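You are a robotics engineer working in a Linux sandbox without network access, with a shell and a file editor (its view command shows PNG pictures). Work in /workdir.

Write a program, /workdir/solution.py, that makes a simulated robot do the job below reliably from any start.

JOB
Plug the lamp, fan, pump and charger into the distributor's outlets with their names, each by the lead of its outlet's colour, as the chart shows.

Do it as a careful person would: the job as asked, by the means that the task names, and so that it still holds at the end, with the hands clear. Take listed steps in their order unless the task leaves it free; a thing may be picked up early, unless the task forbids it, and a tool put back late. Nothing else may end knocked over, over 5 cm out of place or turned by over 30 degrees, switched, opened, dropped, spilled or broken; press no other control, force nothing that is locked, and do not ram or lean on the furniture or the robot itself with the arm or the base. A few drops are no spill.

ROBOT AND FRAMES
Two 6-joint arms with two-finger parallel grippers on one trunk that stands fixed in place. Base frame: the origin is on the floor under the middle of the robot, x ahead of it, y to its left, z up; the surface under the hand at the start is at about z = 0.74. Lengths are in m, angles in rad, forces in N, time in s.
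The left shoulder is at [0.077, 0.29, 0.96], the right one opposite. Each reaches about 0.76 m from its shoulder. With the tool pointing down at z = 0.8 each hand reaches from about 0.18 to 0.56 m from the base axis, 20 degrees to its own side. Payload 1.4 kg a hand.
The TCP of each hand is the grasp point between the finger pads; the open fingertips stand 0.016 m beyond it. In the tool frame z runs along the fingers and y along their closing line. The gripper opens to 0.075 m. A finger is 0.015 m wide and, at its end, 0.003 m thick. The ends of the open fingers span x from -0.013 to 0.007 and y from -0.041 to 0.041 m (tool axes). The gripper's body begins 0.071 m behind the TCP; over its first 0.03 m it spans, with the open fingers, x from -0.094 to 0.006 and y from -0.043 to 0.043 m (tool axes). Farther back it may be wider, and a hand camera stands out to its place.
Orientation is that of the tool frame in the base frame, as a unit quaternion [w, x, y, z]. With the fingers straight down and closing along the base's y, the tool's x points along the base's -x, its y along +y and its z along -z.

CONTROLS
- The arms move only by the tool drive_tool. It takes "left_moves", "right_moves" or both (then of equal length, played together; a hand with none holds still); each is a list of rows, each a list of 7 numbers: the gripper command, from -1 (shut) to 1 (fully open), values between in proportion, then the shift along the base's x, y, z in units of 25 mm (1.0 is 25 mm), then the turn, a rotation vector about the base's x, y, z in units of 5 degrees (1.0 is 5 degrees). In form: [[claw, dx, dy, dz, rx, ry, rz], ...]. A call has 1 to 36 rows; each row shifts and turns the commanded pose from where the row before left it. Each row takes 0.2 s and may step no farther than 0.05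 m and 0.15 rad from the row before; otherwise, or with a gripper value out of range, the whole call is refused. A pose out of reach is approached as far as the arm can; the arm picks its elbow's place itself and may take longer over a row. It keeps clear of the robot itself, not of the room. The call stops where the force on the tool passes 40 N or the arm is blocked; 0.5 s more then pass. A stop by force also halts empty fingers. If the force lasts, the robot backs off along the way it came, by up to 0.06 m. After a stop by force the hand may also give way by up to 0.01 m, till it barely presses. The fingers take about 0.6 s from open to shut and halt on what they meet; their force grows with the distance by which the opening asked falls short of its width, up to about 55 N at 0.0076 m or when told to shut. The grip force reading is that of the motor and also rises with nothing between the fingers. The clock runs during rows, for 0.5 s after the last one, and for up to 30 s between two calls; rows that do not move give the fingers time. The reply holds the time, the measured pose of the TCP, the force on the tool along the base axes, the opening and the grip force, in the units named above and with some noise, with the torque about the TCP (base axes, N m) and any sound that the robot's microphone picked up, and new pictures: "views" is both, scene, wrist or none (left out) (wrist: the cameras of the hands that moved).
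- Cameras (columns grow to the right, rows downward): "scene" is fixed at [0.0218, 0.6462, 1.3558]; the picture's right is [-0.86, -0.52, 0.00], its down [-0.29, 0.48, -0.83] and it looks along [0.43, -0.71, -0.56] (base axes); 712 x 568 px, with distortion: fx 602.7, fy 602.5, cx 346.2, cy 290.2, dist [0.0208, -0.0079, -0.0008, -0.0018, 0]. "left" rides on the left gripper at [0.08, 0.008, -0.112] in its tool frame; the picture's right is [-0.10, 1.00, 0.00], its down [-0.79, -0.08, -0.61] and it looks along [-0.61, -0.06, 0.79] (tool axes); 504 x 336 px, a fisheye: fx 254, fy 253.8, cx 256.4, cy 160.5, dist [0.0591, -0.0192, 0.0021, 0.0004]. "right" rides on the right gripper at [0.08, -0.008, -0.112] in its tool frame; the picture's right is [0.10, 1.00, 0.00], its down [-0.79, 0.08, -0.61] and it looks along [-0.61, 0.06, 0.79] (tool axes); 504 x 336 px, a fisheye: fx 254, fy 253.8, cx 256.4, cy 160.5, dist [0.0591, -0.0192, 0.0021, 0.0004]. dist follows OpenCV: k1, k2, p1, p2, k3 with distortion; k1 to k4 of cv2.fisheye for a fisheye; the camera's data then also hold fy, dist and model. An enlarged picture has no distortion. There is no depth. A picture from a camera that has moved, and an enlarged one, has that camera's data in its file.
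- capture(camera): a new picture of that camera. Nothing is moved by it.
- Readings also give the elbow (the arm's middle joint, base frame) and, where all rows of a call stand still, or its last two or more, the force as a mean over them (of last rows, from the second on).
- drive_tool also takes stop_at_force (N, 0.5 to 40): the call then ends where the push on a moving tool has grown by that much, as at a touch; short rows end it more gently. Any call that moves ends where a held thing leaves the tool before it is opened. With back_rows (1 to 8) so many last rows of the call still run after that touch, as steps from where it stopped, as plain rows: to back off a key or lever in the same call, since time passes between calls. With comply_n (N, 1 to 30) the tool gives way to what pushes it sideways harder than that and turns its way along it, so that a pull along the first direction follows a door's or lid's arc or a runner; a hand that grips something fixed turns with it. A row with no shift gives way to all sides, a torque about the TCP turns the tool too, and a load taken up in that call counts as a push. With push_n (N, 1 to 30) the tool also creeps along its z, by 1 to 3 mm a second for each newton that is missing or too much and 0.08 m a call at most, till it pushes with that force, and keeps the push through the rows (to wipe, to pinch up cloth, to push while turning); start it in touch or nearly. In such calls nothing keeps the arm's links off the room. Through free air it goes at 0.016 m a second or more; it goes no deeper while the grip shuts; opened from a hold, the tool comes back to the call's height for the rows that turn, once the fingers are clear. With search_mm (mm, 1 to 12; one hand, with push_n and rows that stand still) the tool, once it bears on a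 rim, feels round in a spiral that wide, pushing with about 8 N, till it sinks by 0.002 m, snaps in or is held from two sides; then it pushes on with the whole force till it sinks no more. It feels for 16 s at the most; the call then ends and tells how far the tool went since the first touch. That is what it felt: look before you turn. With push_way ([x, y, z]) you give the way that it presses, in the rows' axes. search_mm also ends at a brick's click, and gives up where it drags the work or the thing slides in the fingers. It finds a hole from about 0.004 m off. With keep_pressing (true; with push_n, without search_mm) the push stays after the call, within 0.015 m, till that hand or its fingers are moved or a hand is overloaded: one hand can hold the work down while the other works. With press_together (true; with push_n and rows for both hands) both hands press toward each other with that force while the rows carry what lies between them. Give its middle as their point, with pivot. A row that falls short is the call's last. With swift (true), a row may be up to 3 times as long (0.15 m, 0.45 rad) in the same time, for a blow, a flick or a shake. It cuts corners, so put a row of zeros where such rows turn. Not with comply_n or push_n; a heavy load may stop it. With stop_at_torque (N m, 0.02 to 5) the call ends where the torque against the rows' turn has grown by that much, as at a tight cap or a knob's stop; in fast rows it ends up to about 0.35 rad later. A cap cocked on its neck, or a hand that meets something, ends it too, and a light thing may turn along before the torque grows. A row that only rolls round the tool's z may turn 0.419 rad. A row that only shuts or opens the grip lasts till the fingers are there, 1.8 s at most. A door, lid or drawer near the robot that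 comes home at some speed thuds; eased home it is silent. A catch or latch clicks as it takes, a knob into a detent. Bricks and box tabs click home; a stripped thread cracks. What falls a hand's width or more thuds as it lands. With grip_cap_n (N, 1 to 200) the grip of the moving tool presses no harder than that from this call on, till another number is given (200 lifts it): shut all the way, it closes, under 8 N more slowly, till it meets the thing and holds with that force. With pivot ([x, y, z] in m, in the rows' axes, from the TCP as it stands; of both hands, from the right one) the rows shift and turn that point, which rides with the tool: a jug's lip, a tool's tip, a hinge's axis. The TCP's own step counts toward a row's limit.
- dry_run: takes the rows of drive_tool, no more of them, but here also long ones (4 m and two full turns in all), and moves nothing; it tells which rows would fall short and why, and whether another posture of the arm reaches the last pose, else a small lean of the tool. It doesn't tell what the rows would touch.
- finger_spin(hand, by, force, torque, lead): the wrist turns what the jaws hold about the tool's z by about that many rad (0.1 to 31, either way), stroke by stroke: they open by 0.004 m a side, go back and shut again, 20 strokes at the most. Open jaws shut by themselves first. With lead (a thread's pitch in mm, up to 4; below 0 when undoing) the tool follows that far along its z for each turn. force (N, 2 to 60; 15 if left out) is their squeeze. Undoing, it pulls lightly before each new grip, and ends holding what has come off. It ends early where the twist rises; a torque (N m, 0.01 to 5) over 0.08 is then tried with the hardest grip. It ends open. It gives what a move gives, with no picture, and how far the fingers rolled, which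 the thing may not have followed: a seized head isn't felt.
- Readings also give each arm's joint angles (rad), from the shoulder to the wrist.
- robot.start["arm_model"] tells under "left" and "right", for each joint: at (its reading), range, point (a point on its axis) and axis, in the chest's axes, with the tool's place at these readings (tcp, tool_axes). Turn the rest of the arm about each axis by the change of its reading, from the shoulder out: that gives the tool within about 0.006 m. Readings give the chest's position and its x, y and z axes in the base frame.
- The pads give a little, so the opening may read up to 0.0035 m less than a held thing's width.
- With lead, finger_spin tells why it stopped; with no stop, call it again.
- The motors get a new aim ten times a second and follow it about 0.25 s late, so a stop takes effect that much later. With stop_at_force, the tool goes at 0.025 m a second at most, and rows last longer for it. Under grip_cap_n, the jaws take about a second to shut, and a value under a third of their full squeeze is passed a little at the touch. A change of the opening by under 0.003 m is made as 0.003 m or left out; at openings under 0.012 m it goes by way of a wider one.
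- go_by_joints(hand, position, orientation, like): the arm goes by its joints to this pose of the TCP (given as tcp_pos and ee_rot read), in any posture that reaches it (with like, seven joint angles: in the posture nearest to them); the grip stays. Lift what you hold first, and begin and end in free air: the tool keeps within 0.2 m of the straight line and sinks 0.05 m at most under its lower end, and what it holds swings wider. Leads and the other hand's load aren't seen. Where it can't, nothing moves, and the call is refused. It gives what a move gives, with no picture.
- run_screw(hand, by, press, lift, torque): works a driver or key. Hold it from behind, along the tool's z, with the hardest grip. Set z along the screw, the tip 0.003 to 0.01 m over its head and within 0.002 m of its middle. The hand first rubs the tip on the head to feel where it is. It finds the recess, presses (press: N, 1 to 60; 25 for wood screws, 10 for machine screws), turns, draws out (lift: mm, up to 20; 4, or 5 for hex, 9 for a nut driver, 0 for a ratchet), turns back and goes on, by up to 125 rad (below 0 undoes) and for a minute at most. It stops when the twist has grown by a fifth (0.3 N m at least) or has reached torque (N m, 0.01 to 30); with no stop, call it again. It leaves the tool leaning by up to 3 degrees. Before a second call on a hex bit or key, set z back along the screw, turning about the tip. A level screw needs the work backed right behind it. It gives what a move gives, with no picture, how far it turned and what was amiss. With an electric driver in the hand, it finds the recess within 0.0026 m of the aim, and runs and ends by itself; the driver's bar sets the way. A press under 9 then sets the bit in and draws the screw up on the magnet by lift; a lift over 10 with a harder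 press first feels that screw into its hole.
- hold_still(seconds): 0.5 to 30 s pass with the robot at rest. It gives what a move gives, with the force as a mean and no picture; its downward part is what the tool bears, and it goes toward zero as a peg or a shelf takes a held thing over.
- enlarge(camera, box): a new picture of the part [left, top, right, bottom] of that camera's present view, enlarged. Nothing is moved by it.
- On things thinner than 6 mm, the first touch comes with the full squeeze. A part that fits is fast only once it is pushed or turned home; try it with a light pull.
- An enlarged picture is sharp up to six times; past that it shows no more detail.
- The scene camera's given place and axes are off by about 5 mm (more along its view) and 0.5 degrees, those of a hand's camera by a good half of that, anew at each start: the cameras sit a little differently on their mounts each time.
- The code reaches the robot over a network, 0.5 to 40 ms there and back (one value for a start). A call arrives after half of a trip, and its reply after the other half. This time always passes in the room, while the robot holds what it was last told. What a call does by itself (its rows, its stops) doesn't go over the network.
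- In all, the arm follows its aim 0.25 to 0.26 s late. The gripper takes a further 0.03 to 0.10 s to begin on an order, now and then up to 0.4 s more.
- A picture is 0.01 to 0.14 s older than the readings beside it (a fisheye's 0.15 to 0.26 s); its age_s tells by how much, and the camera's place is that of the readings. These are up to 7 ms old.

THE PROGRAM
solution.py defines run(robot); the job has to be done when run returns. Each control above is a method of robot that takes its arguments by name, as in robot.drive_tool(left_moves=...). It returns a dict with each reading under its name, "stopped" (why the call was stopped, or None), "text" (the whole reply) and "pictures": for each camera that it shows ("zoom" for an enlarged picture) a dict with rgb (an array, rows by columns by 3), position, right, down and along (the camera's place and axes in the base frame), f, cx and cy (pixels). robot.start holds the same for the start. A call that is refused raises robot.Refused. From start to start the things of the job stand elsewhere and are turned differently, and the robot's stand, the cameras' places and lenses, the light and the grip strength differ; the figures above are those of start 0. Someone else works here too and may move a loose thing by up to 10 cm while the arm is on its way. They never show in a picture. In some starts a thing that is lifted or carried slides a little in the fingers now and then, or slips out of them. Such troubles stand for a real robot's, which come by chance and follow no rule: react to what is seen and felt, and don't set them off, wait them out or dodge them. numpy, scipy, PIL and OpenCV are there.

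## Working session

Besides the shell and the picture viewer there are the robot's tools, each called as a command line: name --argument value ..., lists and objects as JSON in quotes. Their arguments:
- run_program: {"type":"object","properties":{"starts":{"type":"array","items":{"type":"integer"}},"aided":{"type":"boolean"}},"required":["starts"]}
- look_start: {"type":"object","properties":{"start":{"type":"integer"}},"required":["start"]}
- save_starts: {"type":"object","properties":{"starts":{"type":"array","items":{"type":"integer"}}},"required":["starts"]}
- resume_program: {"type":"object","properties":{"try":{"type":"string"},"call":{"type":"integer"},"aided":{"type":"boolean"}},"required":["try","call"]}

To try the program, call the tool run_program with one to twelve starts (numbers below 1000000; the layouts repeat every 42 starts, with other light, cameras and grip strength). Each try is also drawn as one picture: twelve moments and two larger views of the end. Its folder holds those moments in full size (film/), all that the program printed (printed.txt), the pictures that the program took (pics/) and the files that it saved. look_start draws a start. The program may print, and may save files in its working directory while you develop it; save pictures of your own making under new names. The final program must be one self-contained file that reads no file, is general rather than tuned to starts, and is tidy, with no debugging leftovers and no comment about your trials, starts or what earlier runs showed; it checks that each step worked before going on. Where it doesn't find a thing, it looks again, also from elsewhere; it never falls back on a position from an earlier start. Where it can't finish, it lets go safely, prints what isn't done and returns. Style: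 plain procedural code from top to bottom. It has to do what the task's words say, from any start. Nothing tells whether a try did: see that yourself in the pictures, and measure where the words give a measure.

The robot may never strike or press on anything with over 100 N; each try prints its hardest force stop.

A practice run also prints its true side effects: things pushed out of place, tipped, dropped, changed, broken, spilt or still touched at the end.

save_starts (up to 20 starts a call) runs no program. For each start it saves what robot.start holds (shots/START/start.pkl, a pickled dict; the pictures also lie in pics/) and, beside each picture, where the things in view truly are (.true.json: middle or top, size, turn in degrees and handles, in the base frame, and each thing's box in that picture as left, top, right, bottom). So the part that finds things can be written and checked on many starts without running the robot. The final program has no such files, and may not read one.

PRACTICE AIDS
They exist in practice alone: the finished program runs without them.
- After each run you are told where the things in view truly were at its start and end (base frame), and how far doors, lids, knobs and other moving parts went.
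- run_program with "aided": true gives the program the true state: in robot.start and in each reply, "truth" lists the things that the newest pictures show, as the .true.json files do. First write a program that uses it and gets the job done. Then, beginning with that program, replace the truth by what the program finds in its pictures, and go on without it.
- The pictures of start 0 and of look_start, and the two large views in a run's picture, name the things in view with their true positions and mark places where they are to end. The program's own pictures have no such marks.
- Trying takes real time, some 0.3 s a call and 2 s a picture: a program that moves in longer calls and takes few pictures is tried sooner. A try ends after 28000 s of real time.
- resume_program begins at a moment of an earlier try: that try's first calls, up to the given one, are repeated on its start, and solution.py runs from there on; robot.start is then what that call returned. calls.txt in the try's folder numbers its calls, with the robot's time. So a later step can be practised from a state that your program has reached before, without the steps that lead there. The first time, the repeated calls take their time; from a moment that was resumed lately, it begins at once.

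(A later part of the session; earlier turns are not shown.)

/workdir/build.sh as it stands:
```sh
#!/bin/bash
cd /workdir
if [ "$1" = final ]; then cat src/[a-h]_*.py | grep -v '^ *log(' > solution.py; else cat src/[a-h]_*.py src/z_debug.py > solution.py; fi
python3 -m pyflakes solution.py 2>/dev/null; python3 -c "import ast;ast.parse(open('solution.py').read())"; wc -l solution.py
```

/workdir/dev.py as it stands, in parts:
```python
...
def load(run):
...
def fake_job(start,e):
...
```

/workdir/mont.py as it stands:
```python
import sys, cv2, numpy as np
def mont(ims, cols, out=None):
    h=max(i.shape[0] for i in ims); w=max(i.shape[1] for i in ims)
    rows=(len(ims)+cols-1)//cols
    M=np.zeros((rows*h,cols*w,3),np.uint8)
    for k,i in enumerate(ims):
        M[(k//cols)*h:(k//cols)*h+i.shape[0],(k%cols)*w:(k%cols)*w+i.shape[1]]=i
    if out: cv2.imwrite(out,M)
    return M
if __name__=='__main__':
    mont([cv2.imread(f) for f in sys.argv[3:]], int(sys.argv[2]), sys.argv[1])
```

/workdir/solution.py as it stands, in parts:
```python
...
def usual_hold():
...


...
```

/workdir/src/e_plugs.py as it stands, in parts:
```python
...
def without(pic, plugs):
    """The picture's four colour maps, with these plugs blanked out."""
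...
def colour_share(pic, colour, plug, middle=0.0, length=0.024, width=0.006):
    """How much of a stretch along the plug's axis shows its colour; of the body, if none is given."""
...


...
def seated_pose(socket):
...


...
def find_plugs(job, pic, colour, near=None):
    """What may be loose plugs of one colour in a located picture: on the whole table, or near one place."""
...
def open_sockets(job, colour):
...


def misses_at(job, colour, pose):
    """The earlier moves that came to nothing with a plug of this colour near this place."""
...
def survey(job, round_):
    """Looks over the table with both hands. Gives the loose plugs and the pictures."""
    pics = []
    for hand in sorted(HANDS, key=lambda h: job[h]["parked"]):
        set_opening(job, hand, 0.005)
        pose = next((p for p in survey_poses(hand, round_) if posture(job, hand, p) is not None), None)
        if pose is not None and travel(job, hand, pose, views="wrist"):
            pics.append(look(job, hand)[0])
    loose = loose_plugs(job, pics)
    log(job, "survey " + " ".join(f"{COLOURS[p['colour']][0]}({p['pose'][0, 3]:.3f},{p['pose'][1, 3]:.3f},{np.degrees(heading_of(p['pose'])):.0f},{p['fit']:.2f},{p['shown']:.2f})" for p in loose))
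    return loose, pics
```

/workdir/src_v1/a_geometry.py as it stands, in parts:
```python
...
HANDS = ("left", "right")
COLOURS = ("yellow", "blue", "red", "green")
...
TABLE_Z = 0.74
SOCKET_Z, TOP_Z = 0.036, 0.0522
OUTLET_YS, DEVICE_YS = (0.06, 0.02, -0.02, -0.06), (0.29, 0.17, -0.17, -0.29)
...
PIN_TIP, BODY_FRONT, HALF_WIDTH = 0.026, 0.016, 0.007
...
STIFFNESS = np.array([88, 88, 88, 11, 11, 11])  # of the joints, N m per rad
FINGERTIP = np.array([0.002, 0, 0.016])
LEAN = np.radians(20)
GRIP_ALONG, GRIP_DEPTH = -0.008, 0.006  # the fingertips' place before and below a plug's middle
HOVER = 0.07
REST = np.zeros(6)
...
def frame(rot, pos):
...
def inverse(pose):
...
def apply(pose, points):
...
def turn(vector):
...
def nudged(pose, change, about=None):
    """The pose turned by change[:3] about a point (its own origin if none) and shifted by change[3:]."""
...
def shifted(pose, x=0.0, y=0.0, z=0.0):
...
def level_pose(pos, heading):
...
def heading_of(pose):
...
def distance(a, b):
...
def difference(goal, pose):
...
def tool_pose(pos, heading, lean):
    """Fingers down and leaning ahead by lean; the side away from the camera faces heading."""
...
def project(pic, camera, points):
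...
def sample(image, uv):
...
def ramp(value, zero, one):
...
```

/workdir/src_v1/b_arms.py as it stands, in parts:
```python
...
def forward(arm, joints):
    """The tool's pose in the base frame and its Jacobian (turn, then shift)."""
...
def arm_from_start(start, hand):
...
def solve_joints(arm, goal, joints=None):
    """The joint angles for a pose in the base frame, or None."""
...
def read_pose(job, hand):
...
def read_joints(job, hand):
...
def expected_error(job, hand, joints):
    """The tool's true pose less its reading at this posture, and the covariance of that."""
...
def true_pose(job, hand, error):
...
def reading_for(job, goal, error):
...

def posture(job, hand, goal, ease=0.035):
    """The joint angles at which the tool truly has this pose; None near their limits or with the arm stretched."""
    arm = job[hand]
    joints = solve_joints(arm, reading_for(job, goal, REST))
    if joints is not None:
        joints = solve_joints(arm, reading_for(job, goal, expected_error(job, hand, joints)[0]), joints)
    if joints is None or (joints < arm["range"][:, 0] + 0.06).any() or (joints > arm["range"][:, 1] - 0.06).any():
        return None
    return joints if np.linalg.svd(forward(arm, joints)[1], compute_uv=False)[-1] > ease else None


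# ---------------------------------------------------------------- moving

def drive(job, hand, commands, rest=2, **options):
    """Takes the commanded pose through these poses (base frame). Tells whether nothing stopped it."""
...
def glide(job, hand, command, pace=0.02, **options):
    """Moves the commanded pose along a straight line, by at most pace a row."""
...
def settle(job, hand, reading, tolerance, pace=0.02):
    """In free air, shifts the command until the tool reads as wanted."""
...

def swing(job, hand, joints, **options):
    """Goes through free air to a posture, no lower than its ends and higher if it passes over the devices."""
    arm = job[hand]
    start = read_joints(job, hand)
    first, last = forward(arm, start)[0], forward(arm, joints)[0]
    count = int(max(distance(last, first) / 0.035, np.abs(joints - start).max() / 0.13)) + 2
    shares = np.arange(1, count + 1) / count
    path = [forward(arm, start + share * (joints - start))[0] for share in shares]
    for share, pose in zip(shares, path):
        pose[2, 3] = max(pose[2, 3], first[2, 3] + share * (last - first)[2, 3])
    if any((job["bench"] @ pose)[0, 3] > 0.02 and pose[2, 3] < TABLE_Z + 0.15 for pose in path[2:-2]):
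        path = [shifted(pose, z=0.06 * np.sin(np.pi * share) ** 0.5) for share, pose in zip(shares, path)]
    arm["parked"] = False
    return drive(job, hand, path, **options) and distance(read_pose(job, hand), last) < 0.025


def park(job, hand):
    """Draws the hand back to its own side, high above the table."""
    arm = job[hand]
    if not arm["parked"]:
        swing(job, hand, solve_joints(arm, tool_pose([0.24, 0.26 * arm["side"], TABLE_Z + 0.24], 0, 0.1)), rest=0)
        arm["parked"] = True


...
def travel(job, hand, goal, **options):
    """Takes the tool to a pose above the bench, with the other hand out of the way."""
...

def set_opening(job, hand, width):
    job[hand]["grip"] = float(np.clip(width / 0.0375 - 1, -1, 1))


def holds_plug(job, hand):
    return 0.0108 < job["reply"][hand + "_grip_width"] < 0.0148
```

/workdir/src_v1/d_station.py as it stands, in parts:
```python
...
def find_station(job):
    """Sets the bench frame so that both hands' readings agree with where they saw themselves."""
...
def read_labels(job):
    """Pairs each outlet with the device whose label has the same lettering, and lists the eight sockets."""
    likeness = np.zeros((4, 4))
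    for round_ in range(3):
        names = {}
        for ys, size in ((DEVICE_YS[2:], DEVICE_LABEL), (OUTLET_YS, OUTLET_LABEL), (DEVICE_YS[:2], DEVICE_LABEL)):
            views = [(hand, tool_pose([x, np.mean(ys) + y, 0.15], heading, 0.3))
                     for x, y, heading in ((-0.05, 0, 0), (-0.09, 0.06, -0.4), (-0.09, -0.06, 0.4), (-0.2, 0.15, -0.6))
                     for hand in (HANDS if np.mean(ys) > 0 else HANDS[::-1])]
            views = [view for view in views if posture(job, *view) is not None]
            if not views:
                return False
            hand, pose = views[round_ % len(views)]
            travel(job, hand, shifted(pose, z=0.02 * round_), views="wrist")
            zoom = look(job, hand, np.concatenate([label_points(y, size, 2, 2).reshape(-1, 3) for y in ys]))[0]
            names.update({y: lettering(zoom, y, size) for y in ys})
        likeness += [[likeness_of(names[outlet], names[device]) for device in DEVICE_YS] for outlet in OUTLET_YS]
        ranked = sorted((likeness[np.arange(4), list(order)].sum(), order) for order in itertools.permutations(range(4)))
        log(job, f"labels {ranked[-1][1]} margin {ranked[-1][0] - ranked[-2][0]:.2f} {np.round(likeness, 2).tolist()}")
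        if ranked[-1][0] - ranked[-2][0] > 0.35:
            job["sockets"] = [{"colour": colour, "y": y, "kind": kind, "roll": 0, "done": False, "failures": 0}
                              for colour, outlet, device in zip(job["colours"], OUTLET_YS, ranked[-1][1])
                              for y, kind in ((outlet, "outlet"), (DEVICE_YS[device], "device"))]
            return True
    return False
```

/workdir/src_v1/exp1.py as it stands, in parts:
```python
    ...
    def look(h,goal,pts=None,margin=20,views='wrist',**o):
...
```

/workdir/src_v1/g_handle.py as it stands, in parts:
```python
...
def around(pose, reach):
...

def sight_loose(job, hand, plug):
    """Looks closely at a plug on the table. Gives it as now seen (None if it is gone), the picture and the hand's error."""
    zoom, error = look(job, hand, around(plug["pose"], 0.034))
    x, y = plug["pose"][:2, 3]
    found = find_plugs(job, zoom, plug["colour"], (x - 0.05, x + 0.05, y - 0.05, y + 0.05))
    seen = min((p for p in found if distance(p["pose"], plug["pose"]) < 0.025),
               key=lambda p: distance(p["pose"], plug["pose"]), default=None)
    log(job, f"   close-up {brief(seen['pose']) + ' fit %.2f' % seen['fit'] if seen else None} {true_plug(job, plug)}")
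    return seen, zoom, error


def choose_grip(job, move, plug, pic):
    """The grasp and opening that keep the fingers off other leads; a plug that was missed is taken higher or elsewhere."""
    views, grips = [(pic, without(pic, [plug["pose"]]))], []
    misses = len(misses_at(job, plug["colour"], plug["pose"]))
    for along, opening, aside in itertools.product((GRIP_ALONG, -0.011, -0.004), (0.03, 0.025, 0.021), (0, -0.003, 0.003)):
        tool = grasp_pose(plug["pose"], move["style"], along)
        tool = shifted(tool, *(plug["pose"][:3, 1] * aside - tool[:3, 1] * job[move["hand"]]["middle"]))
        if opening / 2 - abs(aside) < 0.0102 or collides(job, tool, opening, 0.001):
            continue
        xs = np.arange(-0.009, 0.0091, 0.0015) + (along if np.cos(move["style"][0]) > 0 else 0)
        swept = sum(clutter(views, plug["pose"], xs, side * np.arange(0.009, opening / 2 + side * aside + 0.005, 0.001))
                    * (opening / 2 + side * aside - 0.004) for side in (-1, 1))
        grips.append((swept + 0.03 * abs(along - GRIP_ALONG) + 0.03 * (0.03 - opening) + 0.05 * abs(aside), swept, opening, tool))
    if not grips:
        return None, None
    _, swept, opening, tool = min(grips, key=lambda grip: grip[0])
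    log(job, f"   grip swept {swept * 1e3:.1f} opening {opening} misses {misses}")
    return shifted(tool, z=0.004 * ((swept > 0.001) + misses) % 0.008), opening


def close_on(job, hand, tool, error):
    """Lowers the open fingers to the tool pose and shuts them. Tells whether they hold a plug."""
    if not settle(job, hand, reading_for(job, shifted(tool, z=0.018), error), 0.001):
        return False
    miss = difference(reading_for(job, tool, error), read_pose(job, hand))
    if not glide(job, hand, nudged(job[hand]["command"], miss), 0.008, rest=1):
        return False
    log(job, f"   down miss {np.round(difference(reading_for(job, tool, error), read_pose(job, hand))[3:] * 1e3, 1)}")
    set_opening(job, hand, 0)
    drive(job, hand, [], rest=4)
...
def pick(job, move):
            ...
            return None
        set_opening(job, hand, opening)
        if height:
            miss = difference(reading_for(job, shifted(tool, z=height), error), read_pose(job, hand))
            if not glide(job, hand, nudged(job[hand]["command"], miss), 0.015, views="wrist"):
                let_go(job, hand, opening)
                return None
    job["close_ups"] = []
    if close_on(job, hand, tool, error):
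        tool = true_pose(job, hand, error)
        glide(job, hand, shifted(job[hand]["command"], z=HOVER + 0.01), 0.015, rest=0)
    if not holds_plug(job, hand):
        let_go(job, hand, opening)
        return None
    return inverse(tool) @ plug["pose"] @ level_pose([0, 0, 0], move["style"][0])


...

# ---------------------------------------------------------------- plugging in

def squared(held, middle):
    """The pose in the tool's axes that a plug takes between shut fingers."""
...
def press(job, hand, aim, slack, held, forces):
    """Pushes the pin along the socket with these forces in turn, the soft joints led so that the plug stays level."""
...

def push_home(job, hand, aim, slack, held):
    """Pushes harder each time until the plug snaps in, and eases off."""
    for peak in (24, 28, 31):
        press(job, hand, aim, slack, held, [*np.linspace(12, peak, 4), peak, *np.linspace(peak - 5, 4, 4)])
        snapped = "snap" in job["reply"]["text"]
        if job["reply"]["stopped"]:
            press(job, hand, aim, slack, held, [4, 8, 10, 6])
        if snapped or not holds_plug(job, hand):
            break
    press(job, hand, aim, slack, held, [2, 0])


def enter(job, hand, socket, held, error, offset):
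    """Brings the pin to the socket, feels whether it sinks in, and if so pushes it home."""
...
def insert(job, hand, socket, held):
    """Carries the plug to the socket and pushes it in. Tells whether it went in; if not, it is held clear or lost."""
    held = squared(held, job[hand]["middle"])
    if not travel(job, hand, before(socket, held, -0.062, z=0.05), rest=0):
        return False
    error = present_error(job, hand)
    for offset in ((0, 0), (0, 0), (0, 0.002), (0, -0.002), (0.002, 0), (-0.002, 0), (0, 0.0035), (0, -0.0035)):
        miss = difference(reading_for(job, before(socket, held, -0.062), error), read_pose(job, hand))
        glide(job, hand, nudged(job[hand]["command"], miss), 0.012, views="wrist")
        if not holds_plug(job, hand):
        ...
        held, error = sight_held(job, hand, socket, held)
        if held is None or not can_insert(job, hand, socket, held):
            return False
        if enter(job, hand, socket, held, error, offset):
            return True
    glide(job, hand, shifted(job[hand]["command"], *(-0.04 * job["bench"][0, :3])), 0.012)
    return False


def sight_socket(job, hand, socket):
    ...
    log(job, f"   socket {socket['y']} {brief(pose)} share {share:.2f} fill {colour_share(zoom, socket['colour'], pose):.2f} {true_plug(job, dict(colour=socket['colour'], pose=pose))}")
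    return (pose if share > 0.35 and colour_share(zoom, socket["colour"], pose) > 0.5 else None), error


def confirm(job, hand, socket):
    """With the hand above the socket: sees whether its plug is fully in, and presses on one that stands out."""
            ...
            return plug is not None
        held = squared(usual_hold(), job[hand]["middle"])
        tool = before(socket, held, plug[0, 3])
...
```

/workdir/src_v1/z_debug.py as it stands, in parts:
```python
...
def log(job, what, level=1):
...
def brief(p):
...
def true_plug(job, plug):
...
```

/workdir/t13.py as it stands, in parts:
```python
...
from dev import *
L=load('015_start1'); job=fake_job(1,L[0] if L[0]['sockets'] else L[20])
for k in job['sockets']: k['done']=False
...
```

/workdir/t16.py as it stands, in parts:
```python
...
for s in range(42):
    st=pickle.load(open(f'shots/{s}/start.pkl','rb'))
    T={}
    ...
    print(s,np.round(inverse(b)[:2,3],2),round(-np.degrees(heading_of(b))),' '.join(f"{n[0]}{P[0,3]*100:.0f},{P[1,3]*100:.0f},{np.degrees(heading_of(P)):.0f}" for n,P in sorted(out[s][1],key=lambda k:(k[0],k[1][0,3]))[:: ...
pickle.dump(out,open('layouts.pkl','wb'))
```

```bash
cd /workdir && python3 - <<'E'
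s=open('src/a_geometry.py').read()
s=s.replace('''LEAN = np.radians(20)
GRIP_ALONG, GRIP_DEPTH = -0.008, 0.006  # the fingertips' place before and below a plug's middle
''','''GRIP_DEPTH = 0.006  # of the fingertips, below a plug's axis
USUAL = {"twist": 0.0, "lean": 0.45, "roll": 0.0, "along": -0.008}  # a style of grasp, against the plug's axes
''')
open('src/a_geometry.py','w').write(s)

s=open('src/b_arms.py').read()
a=s.index('def posture('); b=s.index('# ---------------------------------------------------------------- moving')
s=s[:a]+'''def posture(job, hand, goal, planning=False, ease=0.025):
    """The joint angles at which the tool truly has this pose; None near their limits or with the arm stretched.

    A plan keeps more in reserve, so that it still holds when things turn out to lie a little differently.
    """
    arm, reading = job[hand], reading_for(job, goal, REST)
    joints = solve_joints(arm, reading) if np.linalg.norm(reading[:2, 3] - arm["points"][0, :2]) < 0.75 else None
    if joints is not None:
        joints = solve_joints(arm, reading_for(job, goal, expected_error(job, hand, joints)[0]), joints)
    if joints is None or np.minimum(joints - arm["range"][:, 0], arm["range"][:, 1] - joints).min() < 0.08 * planning:
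        return None
    return joints if np.linalg.svd(forward(arm, joints)[1], compute_uv=False)[-1] > ease + 0.02 * planning else None


def hand_points(opening):
    """Points on the outside of the fingers, the gripper's body and its camera, in the tool's axes."""
    depth = np.arange(-0.016, 0.101, 0.006)
    knots = (-0.016, 0, 0.02, 0.04, 0.055, 0.1)
    front = np.interp(depth, knots, (-0.004, -0.015, -0.03, -0.052, -0.09, -0.094))
    side = opening / 2 + np.interp(depth, knots, (0.004, 0.008, 0.014, 0.025, 0.03, 0.035))
    inner = np.full_like(depth, opening / 2)
    gripper = [np.stack([x, y, -depth], 1) for x in np.linspace(front, 0.008, 4) for y in (-side, -inner, inner, side)]
    return np.concatenate(gripper + [list(itertools.product((0.065, 0.11), (-0.025, 0, 0.025), (-0.1, -0.14)))])


def collides(job, tool, opening, margin):
    """Whether the hand would touch a box, a board, a seated plug, the robot's stand or things beside the work place."""
    boxes = [(0, -0.092, 0.092, TOP_Z), (0.045, -0.345, 0.345, 0.14), (-1, 0.52, 1, 0.08)]
    boxes += [(0, y - 0.027, y + 0.027, TOP_Z) for y in DEVICE_YS]
    boxes += [(-0.042, s["y"] - HALF_WIDTH, s["y"] + HALF_WIDTH, SOCKET_Z + HALF_WIDTH) for s in job["sockets"] if s["done"]]
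    points = apply(tool, hand_points(opening))
    x, y, z = points.T
    in_base = apply(inverse(job["bench"]), points)
    return ((abs(in_base) < np.array([0.162, 0.432, 0.89]) + margin).all(1).any()
            or any(((x > front - margin) & (y > right - margin) & (y < left + margin) & (z < top + margin)).any()
                   for front, right, left, top in boxes))


'''+s[b:]
a=s.index('def swing('); b=s.index('def park(')
s=s[:a]+'''def swing(job, hand, joints, bow=0.0, **options):
    """Goes to a posture along a line that bows away from the sockets by so much, and upward if something is in the way."""
    arm = job[hand]
    start = read_joints(job, hand)
    first, last = forward(arm, start)[0], forward(arm, joints)[0]
    count = int(max((distance(last, first) + bow) / 0.035, np.abs(joints - start).max() / 0.13)) + 2
    for lift in (0, 0.03, 0.06):
        path = []
        for share in np.arange(1, count + 1) / count:
            arch = abs(np.sin(np.pi * share))
            place = (first + share * (last - first))[:3, 3] - bow * arch * job["bench"][0, :3] + [0, 0, lift * arch ** 0.5]
            path.append(frame(forward(arm, start + share * (joints - start))[0][:3, :3], place))
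        if not any(collides(job, job["bench"] @ pose, 0.03, 0.012) for pose in path[1:-2]):
            break
    arm["parked"] = False
    return drive(job, hand, path, **options) and distance(read_pose(job, hand), last) < 0.025


'''+s[b:]
a=s.index('def set_opening(')
s=s[:a]+'''def carry(job, hand, goal, **options):
    """Travels with a plug in the hand, keeping its lead away from the row of sockets."""
    start = true_pose(job, hand, REST)
    bow = np.clip((start[0, 3] + goal[0, 3]) / 2 + 0.14, 0, 0.1) * ramp(abs(start[1, 3] - goal[1, 3]), 0.05, 0.25)
    return travel(job, hand, goal, bow=bow, **options)


def set_opening(job, hand, width):
    job[hand]["grip"] = float(np.clip(width / 0.0375 - 1, -1, 1))


def holds(job, hand, thinnest=0.0108):
    """Whether the shut fingers have a plug's body between them or, if thinner things count, its lead."""
    return thinnest < job["reply"][hand + "_grip_width"] < 0.0148


'''
open('src/b_arms.py','w').write(s)
s=open('src/d_station.py').read()
s=s.replace('posture(job, *view) is not None','posture(job, *view, True) is not None')
s=s.replace('for round_ in range(3):','for round_ in range(4):').replace('shifted(pose, z=0.02 * round_)','shifted(pose, z=0.01 * round_)').replace('> 0.35:','> 0.4:')
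open('src/d_station.py','w').write(s)
s=open('src/e_plugs.py').read()
s=s.replace('if posture(job, hand, p) is not None), None)','if posture(job, hand, p, True) is not None), None)')
open('src/e_plugs.py','w').write(s)
E
cat > src/f_plan.py <<'E'
# ---------------------------------------------------------------- choosing what to do next

def grasp_pose(plug, style):
    """The tool's pose with its fingertips on both sides of the plug or of its lead."""
    pitch = -np.arcsin(plug[2, 0]) * (abs(plug[2, 0]) > 0.2)
    rot = (turn([0, 0, heading_of(plug)]) @ turn([0, pitch, 0]) @ turn([style["roll"], 0, 0])
           @ tool_pose([0, 0, 0], style["twist"], style["lean"])[:3, :3])
    return frame(rot, apply(plug, [style["along"], 0, 0]) - [0, 0, GRIP_DEPTH] - rot @ FINGERTIP)


def least_opening(style):
    return 0.0204 + 0.024 * abs(np.sin(style["twist"])) + 0.012 * abs(style["roll"])


def by_lead(style):
    return style["along"] < -0.02


def style_cost(style):
    return (2 * abs(np.sin(style["twist"])) + 2 * abs(style["lean"] - USUAL["lean"]) + 2.5 * abs(style["roll"])
            + (np.cos(style["twist"]) < 0) - 40 * style["along"] * by_lead(style))


def styles(twists, leans, rolls, alongs):
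    return sorted((dict(zip(USUAL, values)) for values in itertools.product(twists, leans, rolls, alongs)), key=style_cost)


def can_grasp(job, hand, plug, style):
    tool = grasp_pose(plug, style)
    return (not collides(job, tool, least_opening(style) + 0.004, 0.003)
            and all(posture(job, hand, shifted(tool, z=z), True) is not None for z in (0, HOVER)))


def hold_for(lean):
    """A plug's pose in the tool's axes when it is taken for plugging in."""
    return inverse(grasp_pose(np.eye(4), dict(USUAL, lean=lean)))


def before(socket, held, x, y=0.0, z=0.0):
    """The tool's pose that puts the held plug's middle at x on the socket's axis."""
    return shifted(seated_pose(socket), x + BODY_FRONT, y, z) @ inverse(held)


def joint_give(job, hand, joints, held):
    """How far each joint's aim has to lead it for the pin to push into a socket with one newton."""
    pose, jacobian = forward(job[hand], joints)
    way = job["bench"][0, :3]
    return jacobian.T @ np.r_[np.cross(pose[:3, :3] @ apply(held, [PIN_TIP, 0, 0]), way), way] / STIFFNESS


def can_insert(job, hand, socket, held, planning=False):
    seated = before(socket, held, -BODY_FRONT)
    joints = posture(job, hand, seated, planning, ease=0.055)
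    if (joints is None or collides(job, seated, 0.014, 0.004 if planning else -0.003)
            or posture(job, hand, before(socket, held, -0.062, z=0.05), planning) is None):
        return False
    pushing = joints + (26 if planning else 20) * joint_give(job, hand, joints, held)
    return bool(((pushing > job[hand]["range"][:, 0]) & (pushing < job[hand]["range"][:, 1])).all())


def roll_for(job, hand, socket, held, planning=False):
    """The least roll about the round pin with which the hand can push a plug into the socket, or None."""
    return next((roll for roll in (0, 0.2, -0.2, 0.4, -0.4, 0.55, -0.55)
                 if can_insert(job, hand, dict(socket, roll=roll), held, planning)), None)


def ways_in(job):
    """The hands, leans and rolls with which each open socket can be reached."""
    ways = [{"hand": hand, "socket": socket, "lean": lean, "roll": roll_for(job, hand, socket, hold_for(lean), True)}
            for socket in job["sockets"] if not socket["done"] for hand in HANDS for lean in (0.45, 0.55, 0.35)]
    return [way for way in ways if way["roll"] is not None]


def clutter(views, pose, xs, ys):
    """How much of a patch of the table, given in a pose's own axes, lies under leads."""
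    flat = level_pose([*pose[:2, 3], 0.004], heading_of(pose))
    points = apply(flat, [[[x, y, 0] for x in xs for y in ys]])
    return max(float(sample(maps, project(pic, pic["camera"], points)).max(2).mean()) for pic, maps in views)


def buries(job, colour, loose):
    """How far this lead, once plugged in, would hang over the loose plugs of the others."""
    left, right = sorted(s["y"] for s in job["sockets"] if s["colour"] == colour)
    arc = np.linspace(0, np.pi, 30)
    lead = np.stack([-0.03 - 0.12 * abs(np.sin(arc)) ** 0.5, (left + right) / 2 + (left - right) / 2 * np.cos(arc)], 1)
    return sum(ramp(np.linalg.norm(lead - p["pose"][:2, 3], axis=1).min(), 0.07, 0.03) for p in loose if p["colour"] != colour)


def mate_cost(job, plug, mate, socket):
    """What speaks against this first end: the other is left hard to get at, or the two halves of the lead cross."""
    to_the_left = socket["y"] == max(s["y"] for s in open_sockets(job, plug["colour"]))
    crossed = (apply(inverse(plug["pose"]), mate["pose"][:3, 3])[1] > 0) == to_the_left
    return 1.2 * (socket["kind"] == "device") + 0.3 * crossed + ramp(mate["pose"][0, 3], -0.09, -0.02)


def direct_moves(job, plug, mate, ways):
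    """The ways to take a plug straight to a socket, each with its cost."""
    moves, found = [], {}
    for way in ways:
        hand, socket, lean = way["hand"], way["socket"], way["lean"]
        if socket["colour"] != plug["colour"]:
            continue
        if (hand, lean) not in found:
            found[hand, lean] = next((style for style in styles((0, 0.2, -0.2, 0.4, -0.4), [lean], (0, 0.3, -0.3), [USUAL["along"]])
                                      if can_grasp(job, hand, plug["pose"], style)), None)
        style = found[hand, lean]
        if style:
            cost = (style_cost(style) + 2 * abs(way["roll"]) + 0.5 * abs(socket["y"] - 0.25 * job[hand]["side"])
                    + 0.5 * min(socket["failures"].count(hand), 3) + (mate_cost(job, plug, mate, socket) if mate else 0))
            moves.append({"cost": cost, "hand": hand, "plug": plug, "style": style, "socket": socket, "roll": way["roll"]})
    return moves


def relay_moves(job, plug, pics):
    """The ways to pick a plug up, by its body or by its lead, only to lay it down better; each with its cost."""
    leans, twists = (0.45, 0.15, -0.2), np.array([0, 0.3, -0.3])
    alongs = [x for x in (-0.032, -0.05) if any(colour_share(pic, plug["colour"], plug["pose"], x, 0.008, 0.008) > 0.3 for pic in pics)]
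    kinds = (styles(twists, leans, (0, 0.3, -0.3), [USUAL["along"]]), styles(np.pi + twists, leans, (0, 0.3, -0.3), [0]),
             styles(np.r_[twists, np.pi + twists], leans, [0], alongs))
    moves = []
    for hand, kind in itertools.product(HANDS, kinds):
        style = next((style for style in kind if can_grasp(job, hand, plug["pose"], style)), None)
        if style:
            moves.append({"cost": 3 + style_cost(style) + abs(plug["pose"][1, 3] - 0.25 * job[hand]["side"]),
                          "hand": hand, "plug": plug, "style": style, "socket": None})
    return moves


def alike(a, b):
    return (a["hand"] == b["hand"] and by_lead(a["style"]) == by_lead(b["style"])
            and abs(a["style"]["twist"] - b["style"]["twist"]) < 1)


def choose_move(job, loose, pics):
    """The cheapest move: a lead that is begun comes first, and so does a plug that lies free and is plain to see."""
    moves, ways = [], ways_in(job)
    for plug in loose:
        mate = next((p for p in loose if p is not plug and p["colour"] == plug["colour"]), None)
        views = [(pic, without(pic, [plug["pose"]])) for pic in pics]
        crowded = clutter(views, plug["pose"], np.arange(-0.016, 0.006, 0.002), np.r_[0.011:0.02:0.002, -0.019:-0.01:0.002])
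        misses = misses_at(job, plug["colour"], plug["pose"])
        cost = 3 * crowded + 2 * (1 - plug["shown"]) + 3 * ramp(plug["fit"], 0.55, 0.3) + 0.5 * len(misses)
        cost += 2 * buries(job, plug["colour"], loose) if len(open_sockets(job, plug["colour"])) == 2 else -4
        direct = direct_moves(job, plug, mate, ways)
        for move in direct + (relay_moves(job, plug, pics) if misses or not direct else []):
            moves.append(dict(move, cost=move["cost"] + cost + 1.5 * sum(alike(move, miss) for miss in misses)))
    return min(moves, key=lambda move: move["cost"], default=None)


def choose_spot(job, move, loose, pics):
    """A free place to lay the plug, facing the sockets if it can, from which a hand can take it to one."""
    plug, hand = move["plug"], move["hand"]
    colour = plug["colour"]
    ways = [way for way in ways_in(job) if way["socket"]["colour"] == colour and way["lean"] == USUAL["lean"]]
    takers = {way["hand"] for way in ways if abs(way["roll"]) == min(abs(w["roll"]) for w in ways)}
    anchors = [seated_pose(s) for s in job["sockets"] if s["colour"] == colour and s["done"]]
    others = [p["pose"] for p in loose if p is not plug]
    views = [(pic, without(pic, [plug["pose"]])) for pic in pics]
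    spots = []
    for x, y, heading in itertools.product((-0.08, -0.11, -0.14, -0.17), np.arange(-0.33, 0.34, 0.03), np.arange(-4, 5) * 0.4):
        spot = level_pose([x, y, HALF_WIDTH], heading)
        if all(0.1 < distance(spot, anchor) < 0.3 for anchor in anchors) and all(distance(spot, p) > 0.055 for p in others):
            spots.append((6 * clutter(views, spot, np.arange(-0.03, 0.031, 0.005), np.arange(-0.028, 0.03, 0.004))
                          + 1.5 * distance(spot, plug["pose"]) + 0.4 * abs(heading) + 3 * abs(x + 0.11)
                          + len(misses_at(job, colour, spot)), spot))
    fallback = None
    for _, spot in sorted(spots, key=lambda item: item[0]):
        if can_grasp(job, hand, spot, move["style"]):
            if any(all(can_grasp(job, taker, nudged(spot, np.array([0, 0, 0.25, 0, 0.02, 0]) * side), USUAL) for side in (-1, 1))
                   for taker in takers):
                return spot
            if fallback is None or abs(spot[1, 3]) + abs(heading_of(spot)) < abs(fallback[1, 3]) + abs(heading_of(fallback)):
                fallback = spot
    return fallback


E
python3 - <<'E'
s=open('/workdir/src/g_handle.py').read()
a=s.index('def sight_loose('); b=s.index('# ---------------------------------------------------------------- plugging in')
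s=s[:a]+'''def sight_loose(job, hand, plug):
    """Looks closely at a plug on the table. Gives it as now seen (None if it is gone), the picture and the hand's error."""
    zoom, error = look(job, hand, around(plug["pose"], 0.036))
    found = [p for p in find_plugs(job, zoom, plug["colour"], plug["pose"][:3, 3]) if p["fit"] > 0.35]
    seen = max(found, key=lambda p: p["fit"] - 20 * distance(p["pose"], plug["pose"]), default=None)
    job["close_ups"] = [p for p in job["close_ups"] if distance(p["pose"], plug["pose"]) > 0.012] + [seen] * bool(seen)
    log(job, f"   close-up {brief(seen['pose']) + ' fit %.2f' % seen['fit'] if seen else None} {true_plug(job, plug)}")
    return seen, zoom, error


def choose_grip(job, move, plug, pic):
    """The grasp and opening that keep the fingers off other leads. A crowded or missed plug is taken higher up."""
    views, grips, style = [(pic, without(pic, [plug["pose"]]))], [], move["style"]
    for slide, opening, aside in itertools.product((0, -0.003, 0.004), (0.036, 0.03, 0.025, 0.021), (0, -0.003, 0.003)):
        tool = grasp_pose(plug["pose"], dict(style, along=style["along"] + slide))
        tool = shifted(tool, *(np.cross([0, 0, 1], plug["pose"][:3, 0]) * aside - tool[:3, 1] * job[move["hand"]]["middle"]))
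        if opening - 2 * abs(aside) < least_opening(style) or collides(job, tool, opening, 0):
            continue
        xs = np.arange(-0.009, 0.0091, 0.0015) + style["along"] + slide
        swept = sum(clutter(views, plug["pose"], xs, side * np.arange(0.009, opening / 2 + side * aside + 0.005, 0.001))
                    * (opening / 2 + side * aside - 0.004) for side in (-1, 1))
        cost = swept + 0.03 * abs(slide) + 0.03 * abs(least_opening(style) + 0.009 - opening) + 0.05 * abs(aside)
        grips.append((cost, swept, opening, tool))
    if not grips:
        return None, None
    _, swept, opening, tool = min(grips, key=lambda grip: grip[0])
    higher = ((swept > 0.001) + len(misses_at(job, plug["colour"], plug["pose"])) // 2) % 2 and not by_lead(style)
    log(job, f"   grip swept {swept * 1e3:.1f} opening {opening} higher {higher}")
    return shifted(tool, z=0.004 * higher), opening


def close_on(job, hand, tool, error):
    """Lowers the open fingers to the tool pose and shuts them. Tells whether they got there."""
    if not settle(job, hand, reading_for(job, shifted(tool, z=0.018), error), 0.001):
        return False
    miss = difference(reading_for(job, tool, error), read_pose(job, hand))
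    if not glide(job, hand, nudged(job[hand]["command"], miss), 0.008, rest=1):
        return False
    log(job, f"   down miss {np.round(difference(reading_for(job, tool, error), read_pose(job, hand))[3:] * 1e3, 1)}")
    set_opening(job, hand, 0)
    drive(job, hand, [], rest=4)
    log(job, f"   shut {job['reply'][hand + '_grip_width']}")
    return True


def let_go(job, hand, opening=0.026, back=0.0, **options):
    """Opens the fingers a little and draws the hand up."""
    set_opening(job, hand, opening)
    drive(job, hand, [], rest=3)
    start = job[hand]["command"]
    rise = max(TABLE_Z + 0.11 - read_pose(job, hand)[2, 3], 0.03)
    glide(job, hand, start @ level_pose([-0.01, 0, -0.028], 0), 0.012, rest=0)
    glide(job, hand, shifted(start, *(-back * job["bench"][0, :2]), rise), 0.025, **options)


def pick(job, move):
    """Takes the plug off the table. Gives its expected pose in the tool's axes, or None with the hand empty."""
    hand, plug = move["hand"], move["plug"]
    set_opening(job, hand, 0.03)
    if not travel(job, hand, shifted(grasp_pose(plug["pose"], move["style"]), z=HOVER), views="wrist"):
        return None
    for height in (0.03, None):
        seen, zoom, error = sight_loose(job, hand, plug)
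        tool, opening = choose_grip(job, move, seen, zoom) if seen else (None, None)
        if tool is None or seen["pose"][:3, 0] @ plug["pose"][:3, 0] < 0.7 or posture(job, hand, tool) is None:
            glide(job, hand, shifted(job[hand]["command"], z=0.04), rest=0)
            return None
        plug = seen
        set_opening(job, hand, opening)
        if height:
            miss = difference(reading_for(job, shifted(tool, z=height), error), read_pose(job, hand))
            glide(job, hand, nudged(job[hand]["command"], miss), 0.015, views="wrist")
    job["close_ups"].pop()
    thinnest = () if move["socket"] else (0.001,)
    if close_on(job, hand, tool, error) and holds(job, hand, *thinnest):
        tool = true_pose(job, hand, error)
        glide(job, hand, shifted(job[hand]["command"], z=HOVER + 0.01), 0.015, rest=0)
    if not holds(job, hand, *thinnest):
        let_go(job, hand, opening)
        return None
    return inverse(tool) @ plug["pose"]


def lay_down(job, move, spot):
    """Lays the held plug on the table and lets go; with no spot, or none within reach, where it was taken."""
    hand = move["hand"]
    for place in ([] if spot is None else [spot]) + [move["plug"]["pose"]]:
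        tool = grasp_pose(place, move["style"])
        if holds(job, hand, 0.001) and carry(job, hand, shifted(tool, z=HOVER), views="wrist"):
            goal = reading_for(job, shifted(tool, z=0.002), look(job, hand)[1])
            glide(job, hand, nudged(job[hand]["command"], difference(goal, read_pose(job, hand))), 0.012)
            break
    let_go(job, hand, 0.03)


'''+s[b:]
s=s.replace('holds_plug(','holds(')
s=s.replace('''    """Pushes harder each time until the plug snaps in, and eases off."""''','''    """Pushes harder each time until the plug snaps in, and eases off. Tells whether it snapped, and how deep it sits."""''')
s=s.replace('''            break
    press(job, hand, aim, slack, held, [2, 0])
''','''            break
    return snapped, press(job, hand, aim, slack, held, [2, 0])
''')
s=s.replace('''    push_home(job, hand, aim, slack, held)
    return True
''','''    snapped, depth = push_home(job, hand, aim, slack, held)
    return snapped or depth - touch > 0.006
''')
s=s.replace('''    if not travel(job, hand, before(socket, held, -0.062, z=0.05), rest=0):''','''    if not carry(job, hand, before(socket, held, -0.062, z=0.05), rest=0):''')
s=s.replace('''        if held is None or not can_insert(job, hand, socket, held):
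            return False
        if enter(job, hand, socket, held, error, offset):
            return True
    glide(job, hand, shifted(job[hand]["command"], *(-0.04 * job["bench"][0, :3])), 0.012)
    return False
''','''        if held is None or not can_insert(job, hand, socket, held):
            break
        if enter(job, hand, socket, held, error, offset):
            return True
    glide(job, hand, shifted(job[hand]["command"], *(-0.03 * job["bench"][0, :3])), 0.012, rest=0)
    glide(job, hand, shifted(job[hand]["command"], z=0.05), rest=0)
    return False
''')
s=s.replace('''    return (pose if share > 0.35 and colour_share(zoom, socket["colour"], pose) > 0.5 else None), error
''','''    if share < 0.45:
        pose = seated_pose(socket)
    return (pose if colour_share(zoom, socket["colour"], pose) > (0.5 if share >= 0.45 else 0.85) else None), error
''')
s=s.replace('squared(usual_hold(), job','squared(hold_for(USUAL["lean"]), job')
s=s.replace('''        if close_on(job, hand, tool, error):
            aim =''','''        if close_on(job, hand, tool, error) and holds(job, hand):
            aim =''')
open('/workdir/src/g_handle.py','w').write(s)
s=open('/workdir/src/d_station.py').read()
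s=s.replace('"failures": 0}','"failures": []}')
open('/workdir/src/d_station.py','w').write(s)
E
cat > src/h_main.py <<'E'
# ---------------------------------------------------------------- the job

def make_move(job, move, loose, pics):
    """Picks a plug up, then plugs it in or lays it down. Tells whether it could be picked up."""
    hand, socket = move["hand"], move["socket"]
    log(job, f"MOVE {hand} {COLOURS[move['plug']['colour']]} {brief(move['plug']['pose'])} -> {socket and socket['y']} style {np.round(list(move['style'].values()), 3).tolist()} roll {move.get('roll')} cost {move['cost']:.2f}")
    held = pick(job, move)
    if held is not None and socket:
        socket["roll"] = move["roll"]
        if insert(job, hand, socket, held):
            let_go(job, hand, back=0.03, views="wrist")
            socket["done"] = confirm(job, hand, socket)
        if socket["done"]:
            return True
        socket["failures"].append(hand)
    job["misses"].append(move)
    if held is not None:
        spot = choose_spot(job, move, loose, pics) if holds(job, hand, 0.001) else None
        log(job, f"   spot {spot is not None and brief(spot)}")
        lay_down(job, move, spot)
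    return held is not None


def check_sockets(job):
    """Looks at every socket once more, since handling one lead can tug at another."""
    for socket in sorted(job["sockets"], key=lambda s: s["y"]):
        held = hold_for(USUAL["lean"])
        rolls = [(abs(roll), abs(socket["y"] - 0.25 * job[hand]["side"]), hand, roll)
                 for hand in HANDS if (roll := roll_for(job, hand, socket, held)) is not None]
        if rolls:
            hand, roll = min(rolls)[2:]
            set_opening(job, hand, 0.026)
            if travel(job, hand, before(dict(socket, roll=roll), held, -0.046, z=0.065), views="wrist"):
                socket["done"] = confirm(job, hand, socket)


def plug_in_all(job):
    round_ = 0
    for _ in range(50):
        loose, pics = survey(job, round_)
        move = choose_move(job, loose, pics)
        fruitless = move is None or not make_move(job, move, loose, pics)
        round_ += fruitless
        if all(socket["done"] for socket in job["sockets"]) or (fruitless and round_ % 8 == 0):
            check_sockets(job)
        if all(socket["done"] for socket in job["sockets"]) or round_ >= 24:
            return


def run(robot):
    job = {"robot": robot, "reply": robot.start, "bench": shifted(np.eye(4), -1, 0, -TABLE_Z),
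           "sockets": [], "misses": [], "close_ups": []}
    job.update({hand: arm_from_start(robot.start, hand) for hand in HANDS})
    if not (find_station(job) and read_labels(job)):
        print("Not done: the distributor and the labels could not be made out, so nothing is plugged in.")
    else:
        plug_in_all(job)
    for hand in HANDS:
        park(job, hand)
    for socket in job["sockets"]:
        if not socket["done"]:
            print(f"Not done: the {COLOURS[socket['colour']]} lead is not plugged into its {socket['kind']}.")
E
./build.sh
```

```text
1391 solution.py
```

```bash
cd /workdir && cat > t19.py <<'E'
import dev,sys
from dev import *
LAY=pickle.load(open('layouts.pkl','rb'))
L=load('015_start1'); socks=L[20]['sockets']
for s in range(int(sys.argv[1]),42,2):
    b,plugs=LAY[s]; st=pickle.load(open(f'shots/{s}/start.pkl','rb'))
    job=fake_job(s,dict(reply=st,bench=b,sockets=[dict(k,done=False,failures=[],roll=0) for k in socks]))
    t=time.time(); ways=ways_in(job); out=[]
    for n,P in sorted(plugs,key=lambda k:(k[0],k[1][0,3])):
        q=dict(colour=COLOURS.index(n),pose=P); M=[m for m in direct_moves(job,q,None,ways) if m['socket']['kind']=='outlet']
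        m=min(M,key=lambda m:m['cost'],default=None)
        if m: out.append(f"{n[0]}:{m['hand'][0]}{m['cost']:.1f}")
        else:
            R=relay_moves(job,q,[]); out.append(f"{n[0]}:REL{len(R)}")
    print(s,' '.join(out),round(time.time()-t,1))
E
(python3 t19.py 0 > /tmp/o1 & python3 t19.py 1 > /tmp/o2; wait); cat /tmp/o1 /tmp/o2 | sort -n
```

```text
0 b:r0.1 b:r0.7 g:l0.2 g:REL1 r:l0.1 r:l0.1 y:r0.2 y:r0.2 1.2
1 b:l0.1 b:l0.1 g:l0.2 g:l1.7 r:r0.1 r:r0.1 y:r0.6 y:r0.6 1.3
2 b:r0.3 b:l0.5 g:l0.9 g:REL1 r:r0.1 r:r0.1 y:l0.8 y:REL2 1.0
3 b:l0.1 b:l0.1 g:REL0 g:REL0 r:r0.1 r:r0.1 y:r0.2 y:r0.2 1.3
4 b:l0.3 b:l0.5 g:l0.2 g:REL0 r:r0.1 r:r0.1 y:r0.6 y:r0.6 1.2
5 b:r0.1 b:r0.1 g:r1.0 g:REL2 r:r0.1 r:r0.9 y:r0.2 y:REL0 0.9
6 b:l0.1 b:l0.1 g:r0.1 g:REL0 r:r0.1 r:r0.1 y:r0.2 y:r0.2 1.2
7 b:l0.1 b:l0.1 g:l0.6 g:l0.6 r:r0.1 r:r0.1 y:l0.1 y:l0.3 1.2
8 b:l0.1 b:l0.1 g:l1.5 g:REL2 r:r0.1 r:r0.1 y:r0.2 y:r0.2 1.3
9 b:l0.1 b:l0.1 g:l0.2 g:l0.2 r:r0.1 r:r0.1 y:r0.2 y:r0.4 1.4
10 b:l0.1 b:l0.1 g:REL2 g:REL1 r:l0.1 r:l0.1 y:r0.2 y:REL1 1.2
11 b:r0.1 b:r0.1 g:r0.1 g:r0.5 r:r0.1 r:r0.1 y:r0.2 y:r0.2 0.9
12 b:r0.3 b:r0.7 g:l0.2 g:REL0 r:r0.5 r:r0.5 y:l0.8 y:r1.6 1.2
13 b:r0.1 b:r0.1 g:r0.1 g:r0.8 r:r0.3 r:r0.1 y:r0.2 y:REL1 1.2
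14 b:r0.5 b:r0.5 g:l0.4 g:l0.4 r:r0.1 r:l0.3 y:l1.0 y:r2.2 1.0
15 b:l0.7 b:l0.5 g:r0.1 g:r0.1 r:r0.1 r:r0.1 y:r0.2 y:r0.9 1.4
16 b:l0.1 b:l0.1 g:r0.8 g:l1.0 r:r0.1 r:r0.1 y:r0.2 y:r0.2 1.5
17 b:r0.1 b:r0.1 g:r0.1 g:l0.6 r:l0.1 r:l0.1 y:r1.5 y:REL0 0.8
18 b:l0.1 b:l0.1 g:l0.2 g:l0.2 r:r0.3 r:r0.3 y:r0.6 y:r1.3 1.5
19 b:l0.1 b:l0.1 g:l0.2 g:l0.2 r:r0.1 r:r0.1 y:r0.8 y:r1.5 1.3
20 b:l0.1 b:l0.1 g:l0.9 g:l0.9 r:r0.1 r:r0.1 y:r0.6 y:r1.7 1.3
21 b:l0.1 b:l0.1 g:l1.9 g:REL0 r:l0.9 r:r1.6 y:r0.8 y:r0.8 1.4
22 b:r0.3 b:r0.3 g:r0.1 g:r1.4 r:r0.9 r:r0.1 y:r0.4 y:r0.2 0.8
23 b:r0.1 b:l0.1 g:l0.2 g:l0.9 r:r0.1 r:r0.1 y:r0.2 y:REL1 1.2
24 b:l0.1 b:l0.1 g:l0.4 g:l1.1 r:r0.1 r:r0.1 y:r0.6 y:REL1 1.2
25 b:l0.5 b:l0.3 g:r0.3 g:l0.6 r:l1.1 r:r0.9 y:r0.6 y:REL0 1.3
26 b:l0.1 b:l0.1 g:r0.8 g:r1.4 r:r0.3 r:r0.1 y:l0.1 y:r0.2 1.4
27 b:l0.1 b:l0.1 g:r0.1 g:l0.2 r:r0.3 r:r0.5 y:r0.6 y:r1.9 1.3
28 b:l0.1 b:l0.1 g:l0.2 g:REL0 r:r0.1 r:r0.1 y:r0.2 y:r0.2 1.5
29 b:r0.1 b:r0.1 g:l0.4 g:l0.8 r:r0.1 r:r0.1 y:r0.2 y:r0.2 1.2
30 b:l0.1 b:l0.1 g:l0.8 g:l0.8 r:r0.1 r:r0.1 y:r1.7 y:REL2 1.5
31 b:l0.1 b:l0.1 g:l0.2 g:l0.2 r:r0.1 r:r0.1 y:r0.2 y:r0.2 1.3
32 b:r0.1 b:r0.1 g:l1.0 g:l0.6 r:r0.1 r:r0.1 y:r0.2 y:r0.2 1.5
33 b:r0.1 b:l0.5 g:l0.2 g:REL0 r:r0.1 r:r0.5 y:r0.2 y:r0.9 1.0
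34 b:r0.3 b:r0.9 g:l0.2 g:l0.6 r:r0.1 r:REL0 y:r0.2 y:r0.9 1.2
35 b:l0.1 b:l0.1 g:l0.8 g:l1.2 r:r0.1 r:r0.1 y:l1.4 y:r1.1 1.5
36 b:l0.1 b:l0.1 g:l0.2 g:l0.2 r:r0.1 r:r0.1 y:l0.5 y:REL3 1.2
37 b:r0.1 b:r0.3 g:l1.0 g:l1.4 r:r0.5 r:r0.7 y:r0.9 y:r0.8 1.3
38 b:l0.1 b:l0.1 g:l0.2 g:l0.2 r:l1.1 r:r1.1 y:l0.8 y:r1.1 1.5
39 b:l0.1 b:l0.1 g:r0.8 g:l1.3 r:l0.3 r:l1.1 y:r0.2 y:r0.2 1.1
40 b:l0.1 b:l0.1 g:l0.2 g:l0.8 r:r0.3 r:r0.3 y:l0.1 y:r0.2 1.2
41 b:l0.1 b:l0.1 g:l0.2 g:l0.2 r:r0.1 r:r0.1 y:r0.2 y:REL0 0.9
```

```bash
cd /workdir && python3 - <<'E'
s=open('src/f_plan.py').read()
s=s.replace('''    leans, twists = (0.45, 0.15, -0.2), np.array([0, 0.3, -0.3])''','''    leans, twists, rolls = (0.45, 0.15, -0.2), np.array([0, 0.3, -0.3]), (0, 0.3, -0.3, 0.5, -0.5)''')
s=s.replace('''    kinds = (styles(twists, leans, (0, 0.3, -0.3), [USUAL["along"]]), styles(np.pi + twists, leans, (0, 0.3, -0.3), [0]),
             styles(np.r_[twists, np.pi + twists], leans, [0], alongs))''','''    kinds = (styles(twists, leans, rolls, [USUAL["along"]]), styles(np.pi + twists, leans, rolls, [0]),
             styles(np.r_[twists, np.pi + twists], leans, rolls[:3], alongs))''')
open('src/f_plan.py','w').write(s)
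E
./build.sh
```

```text
1391 solution.py
```

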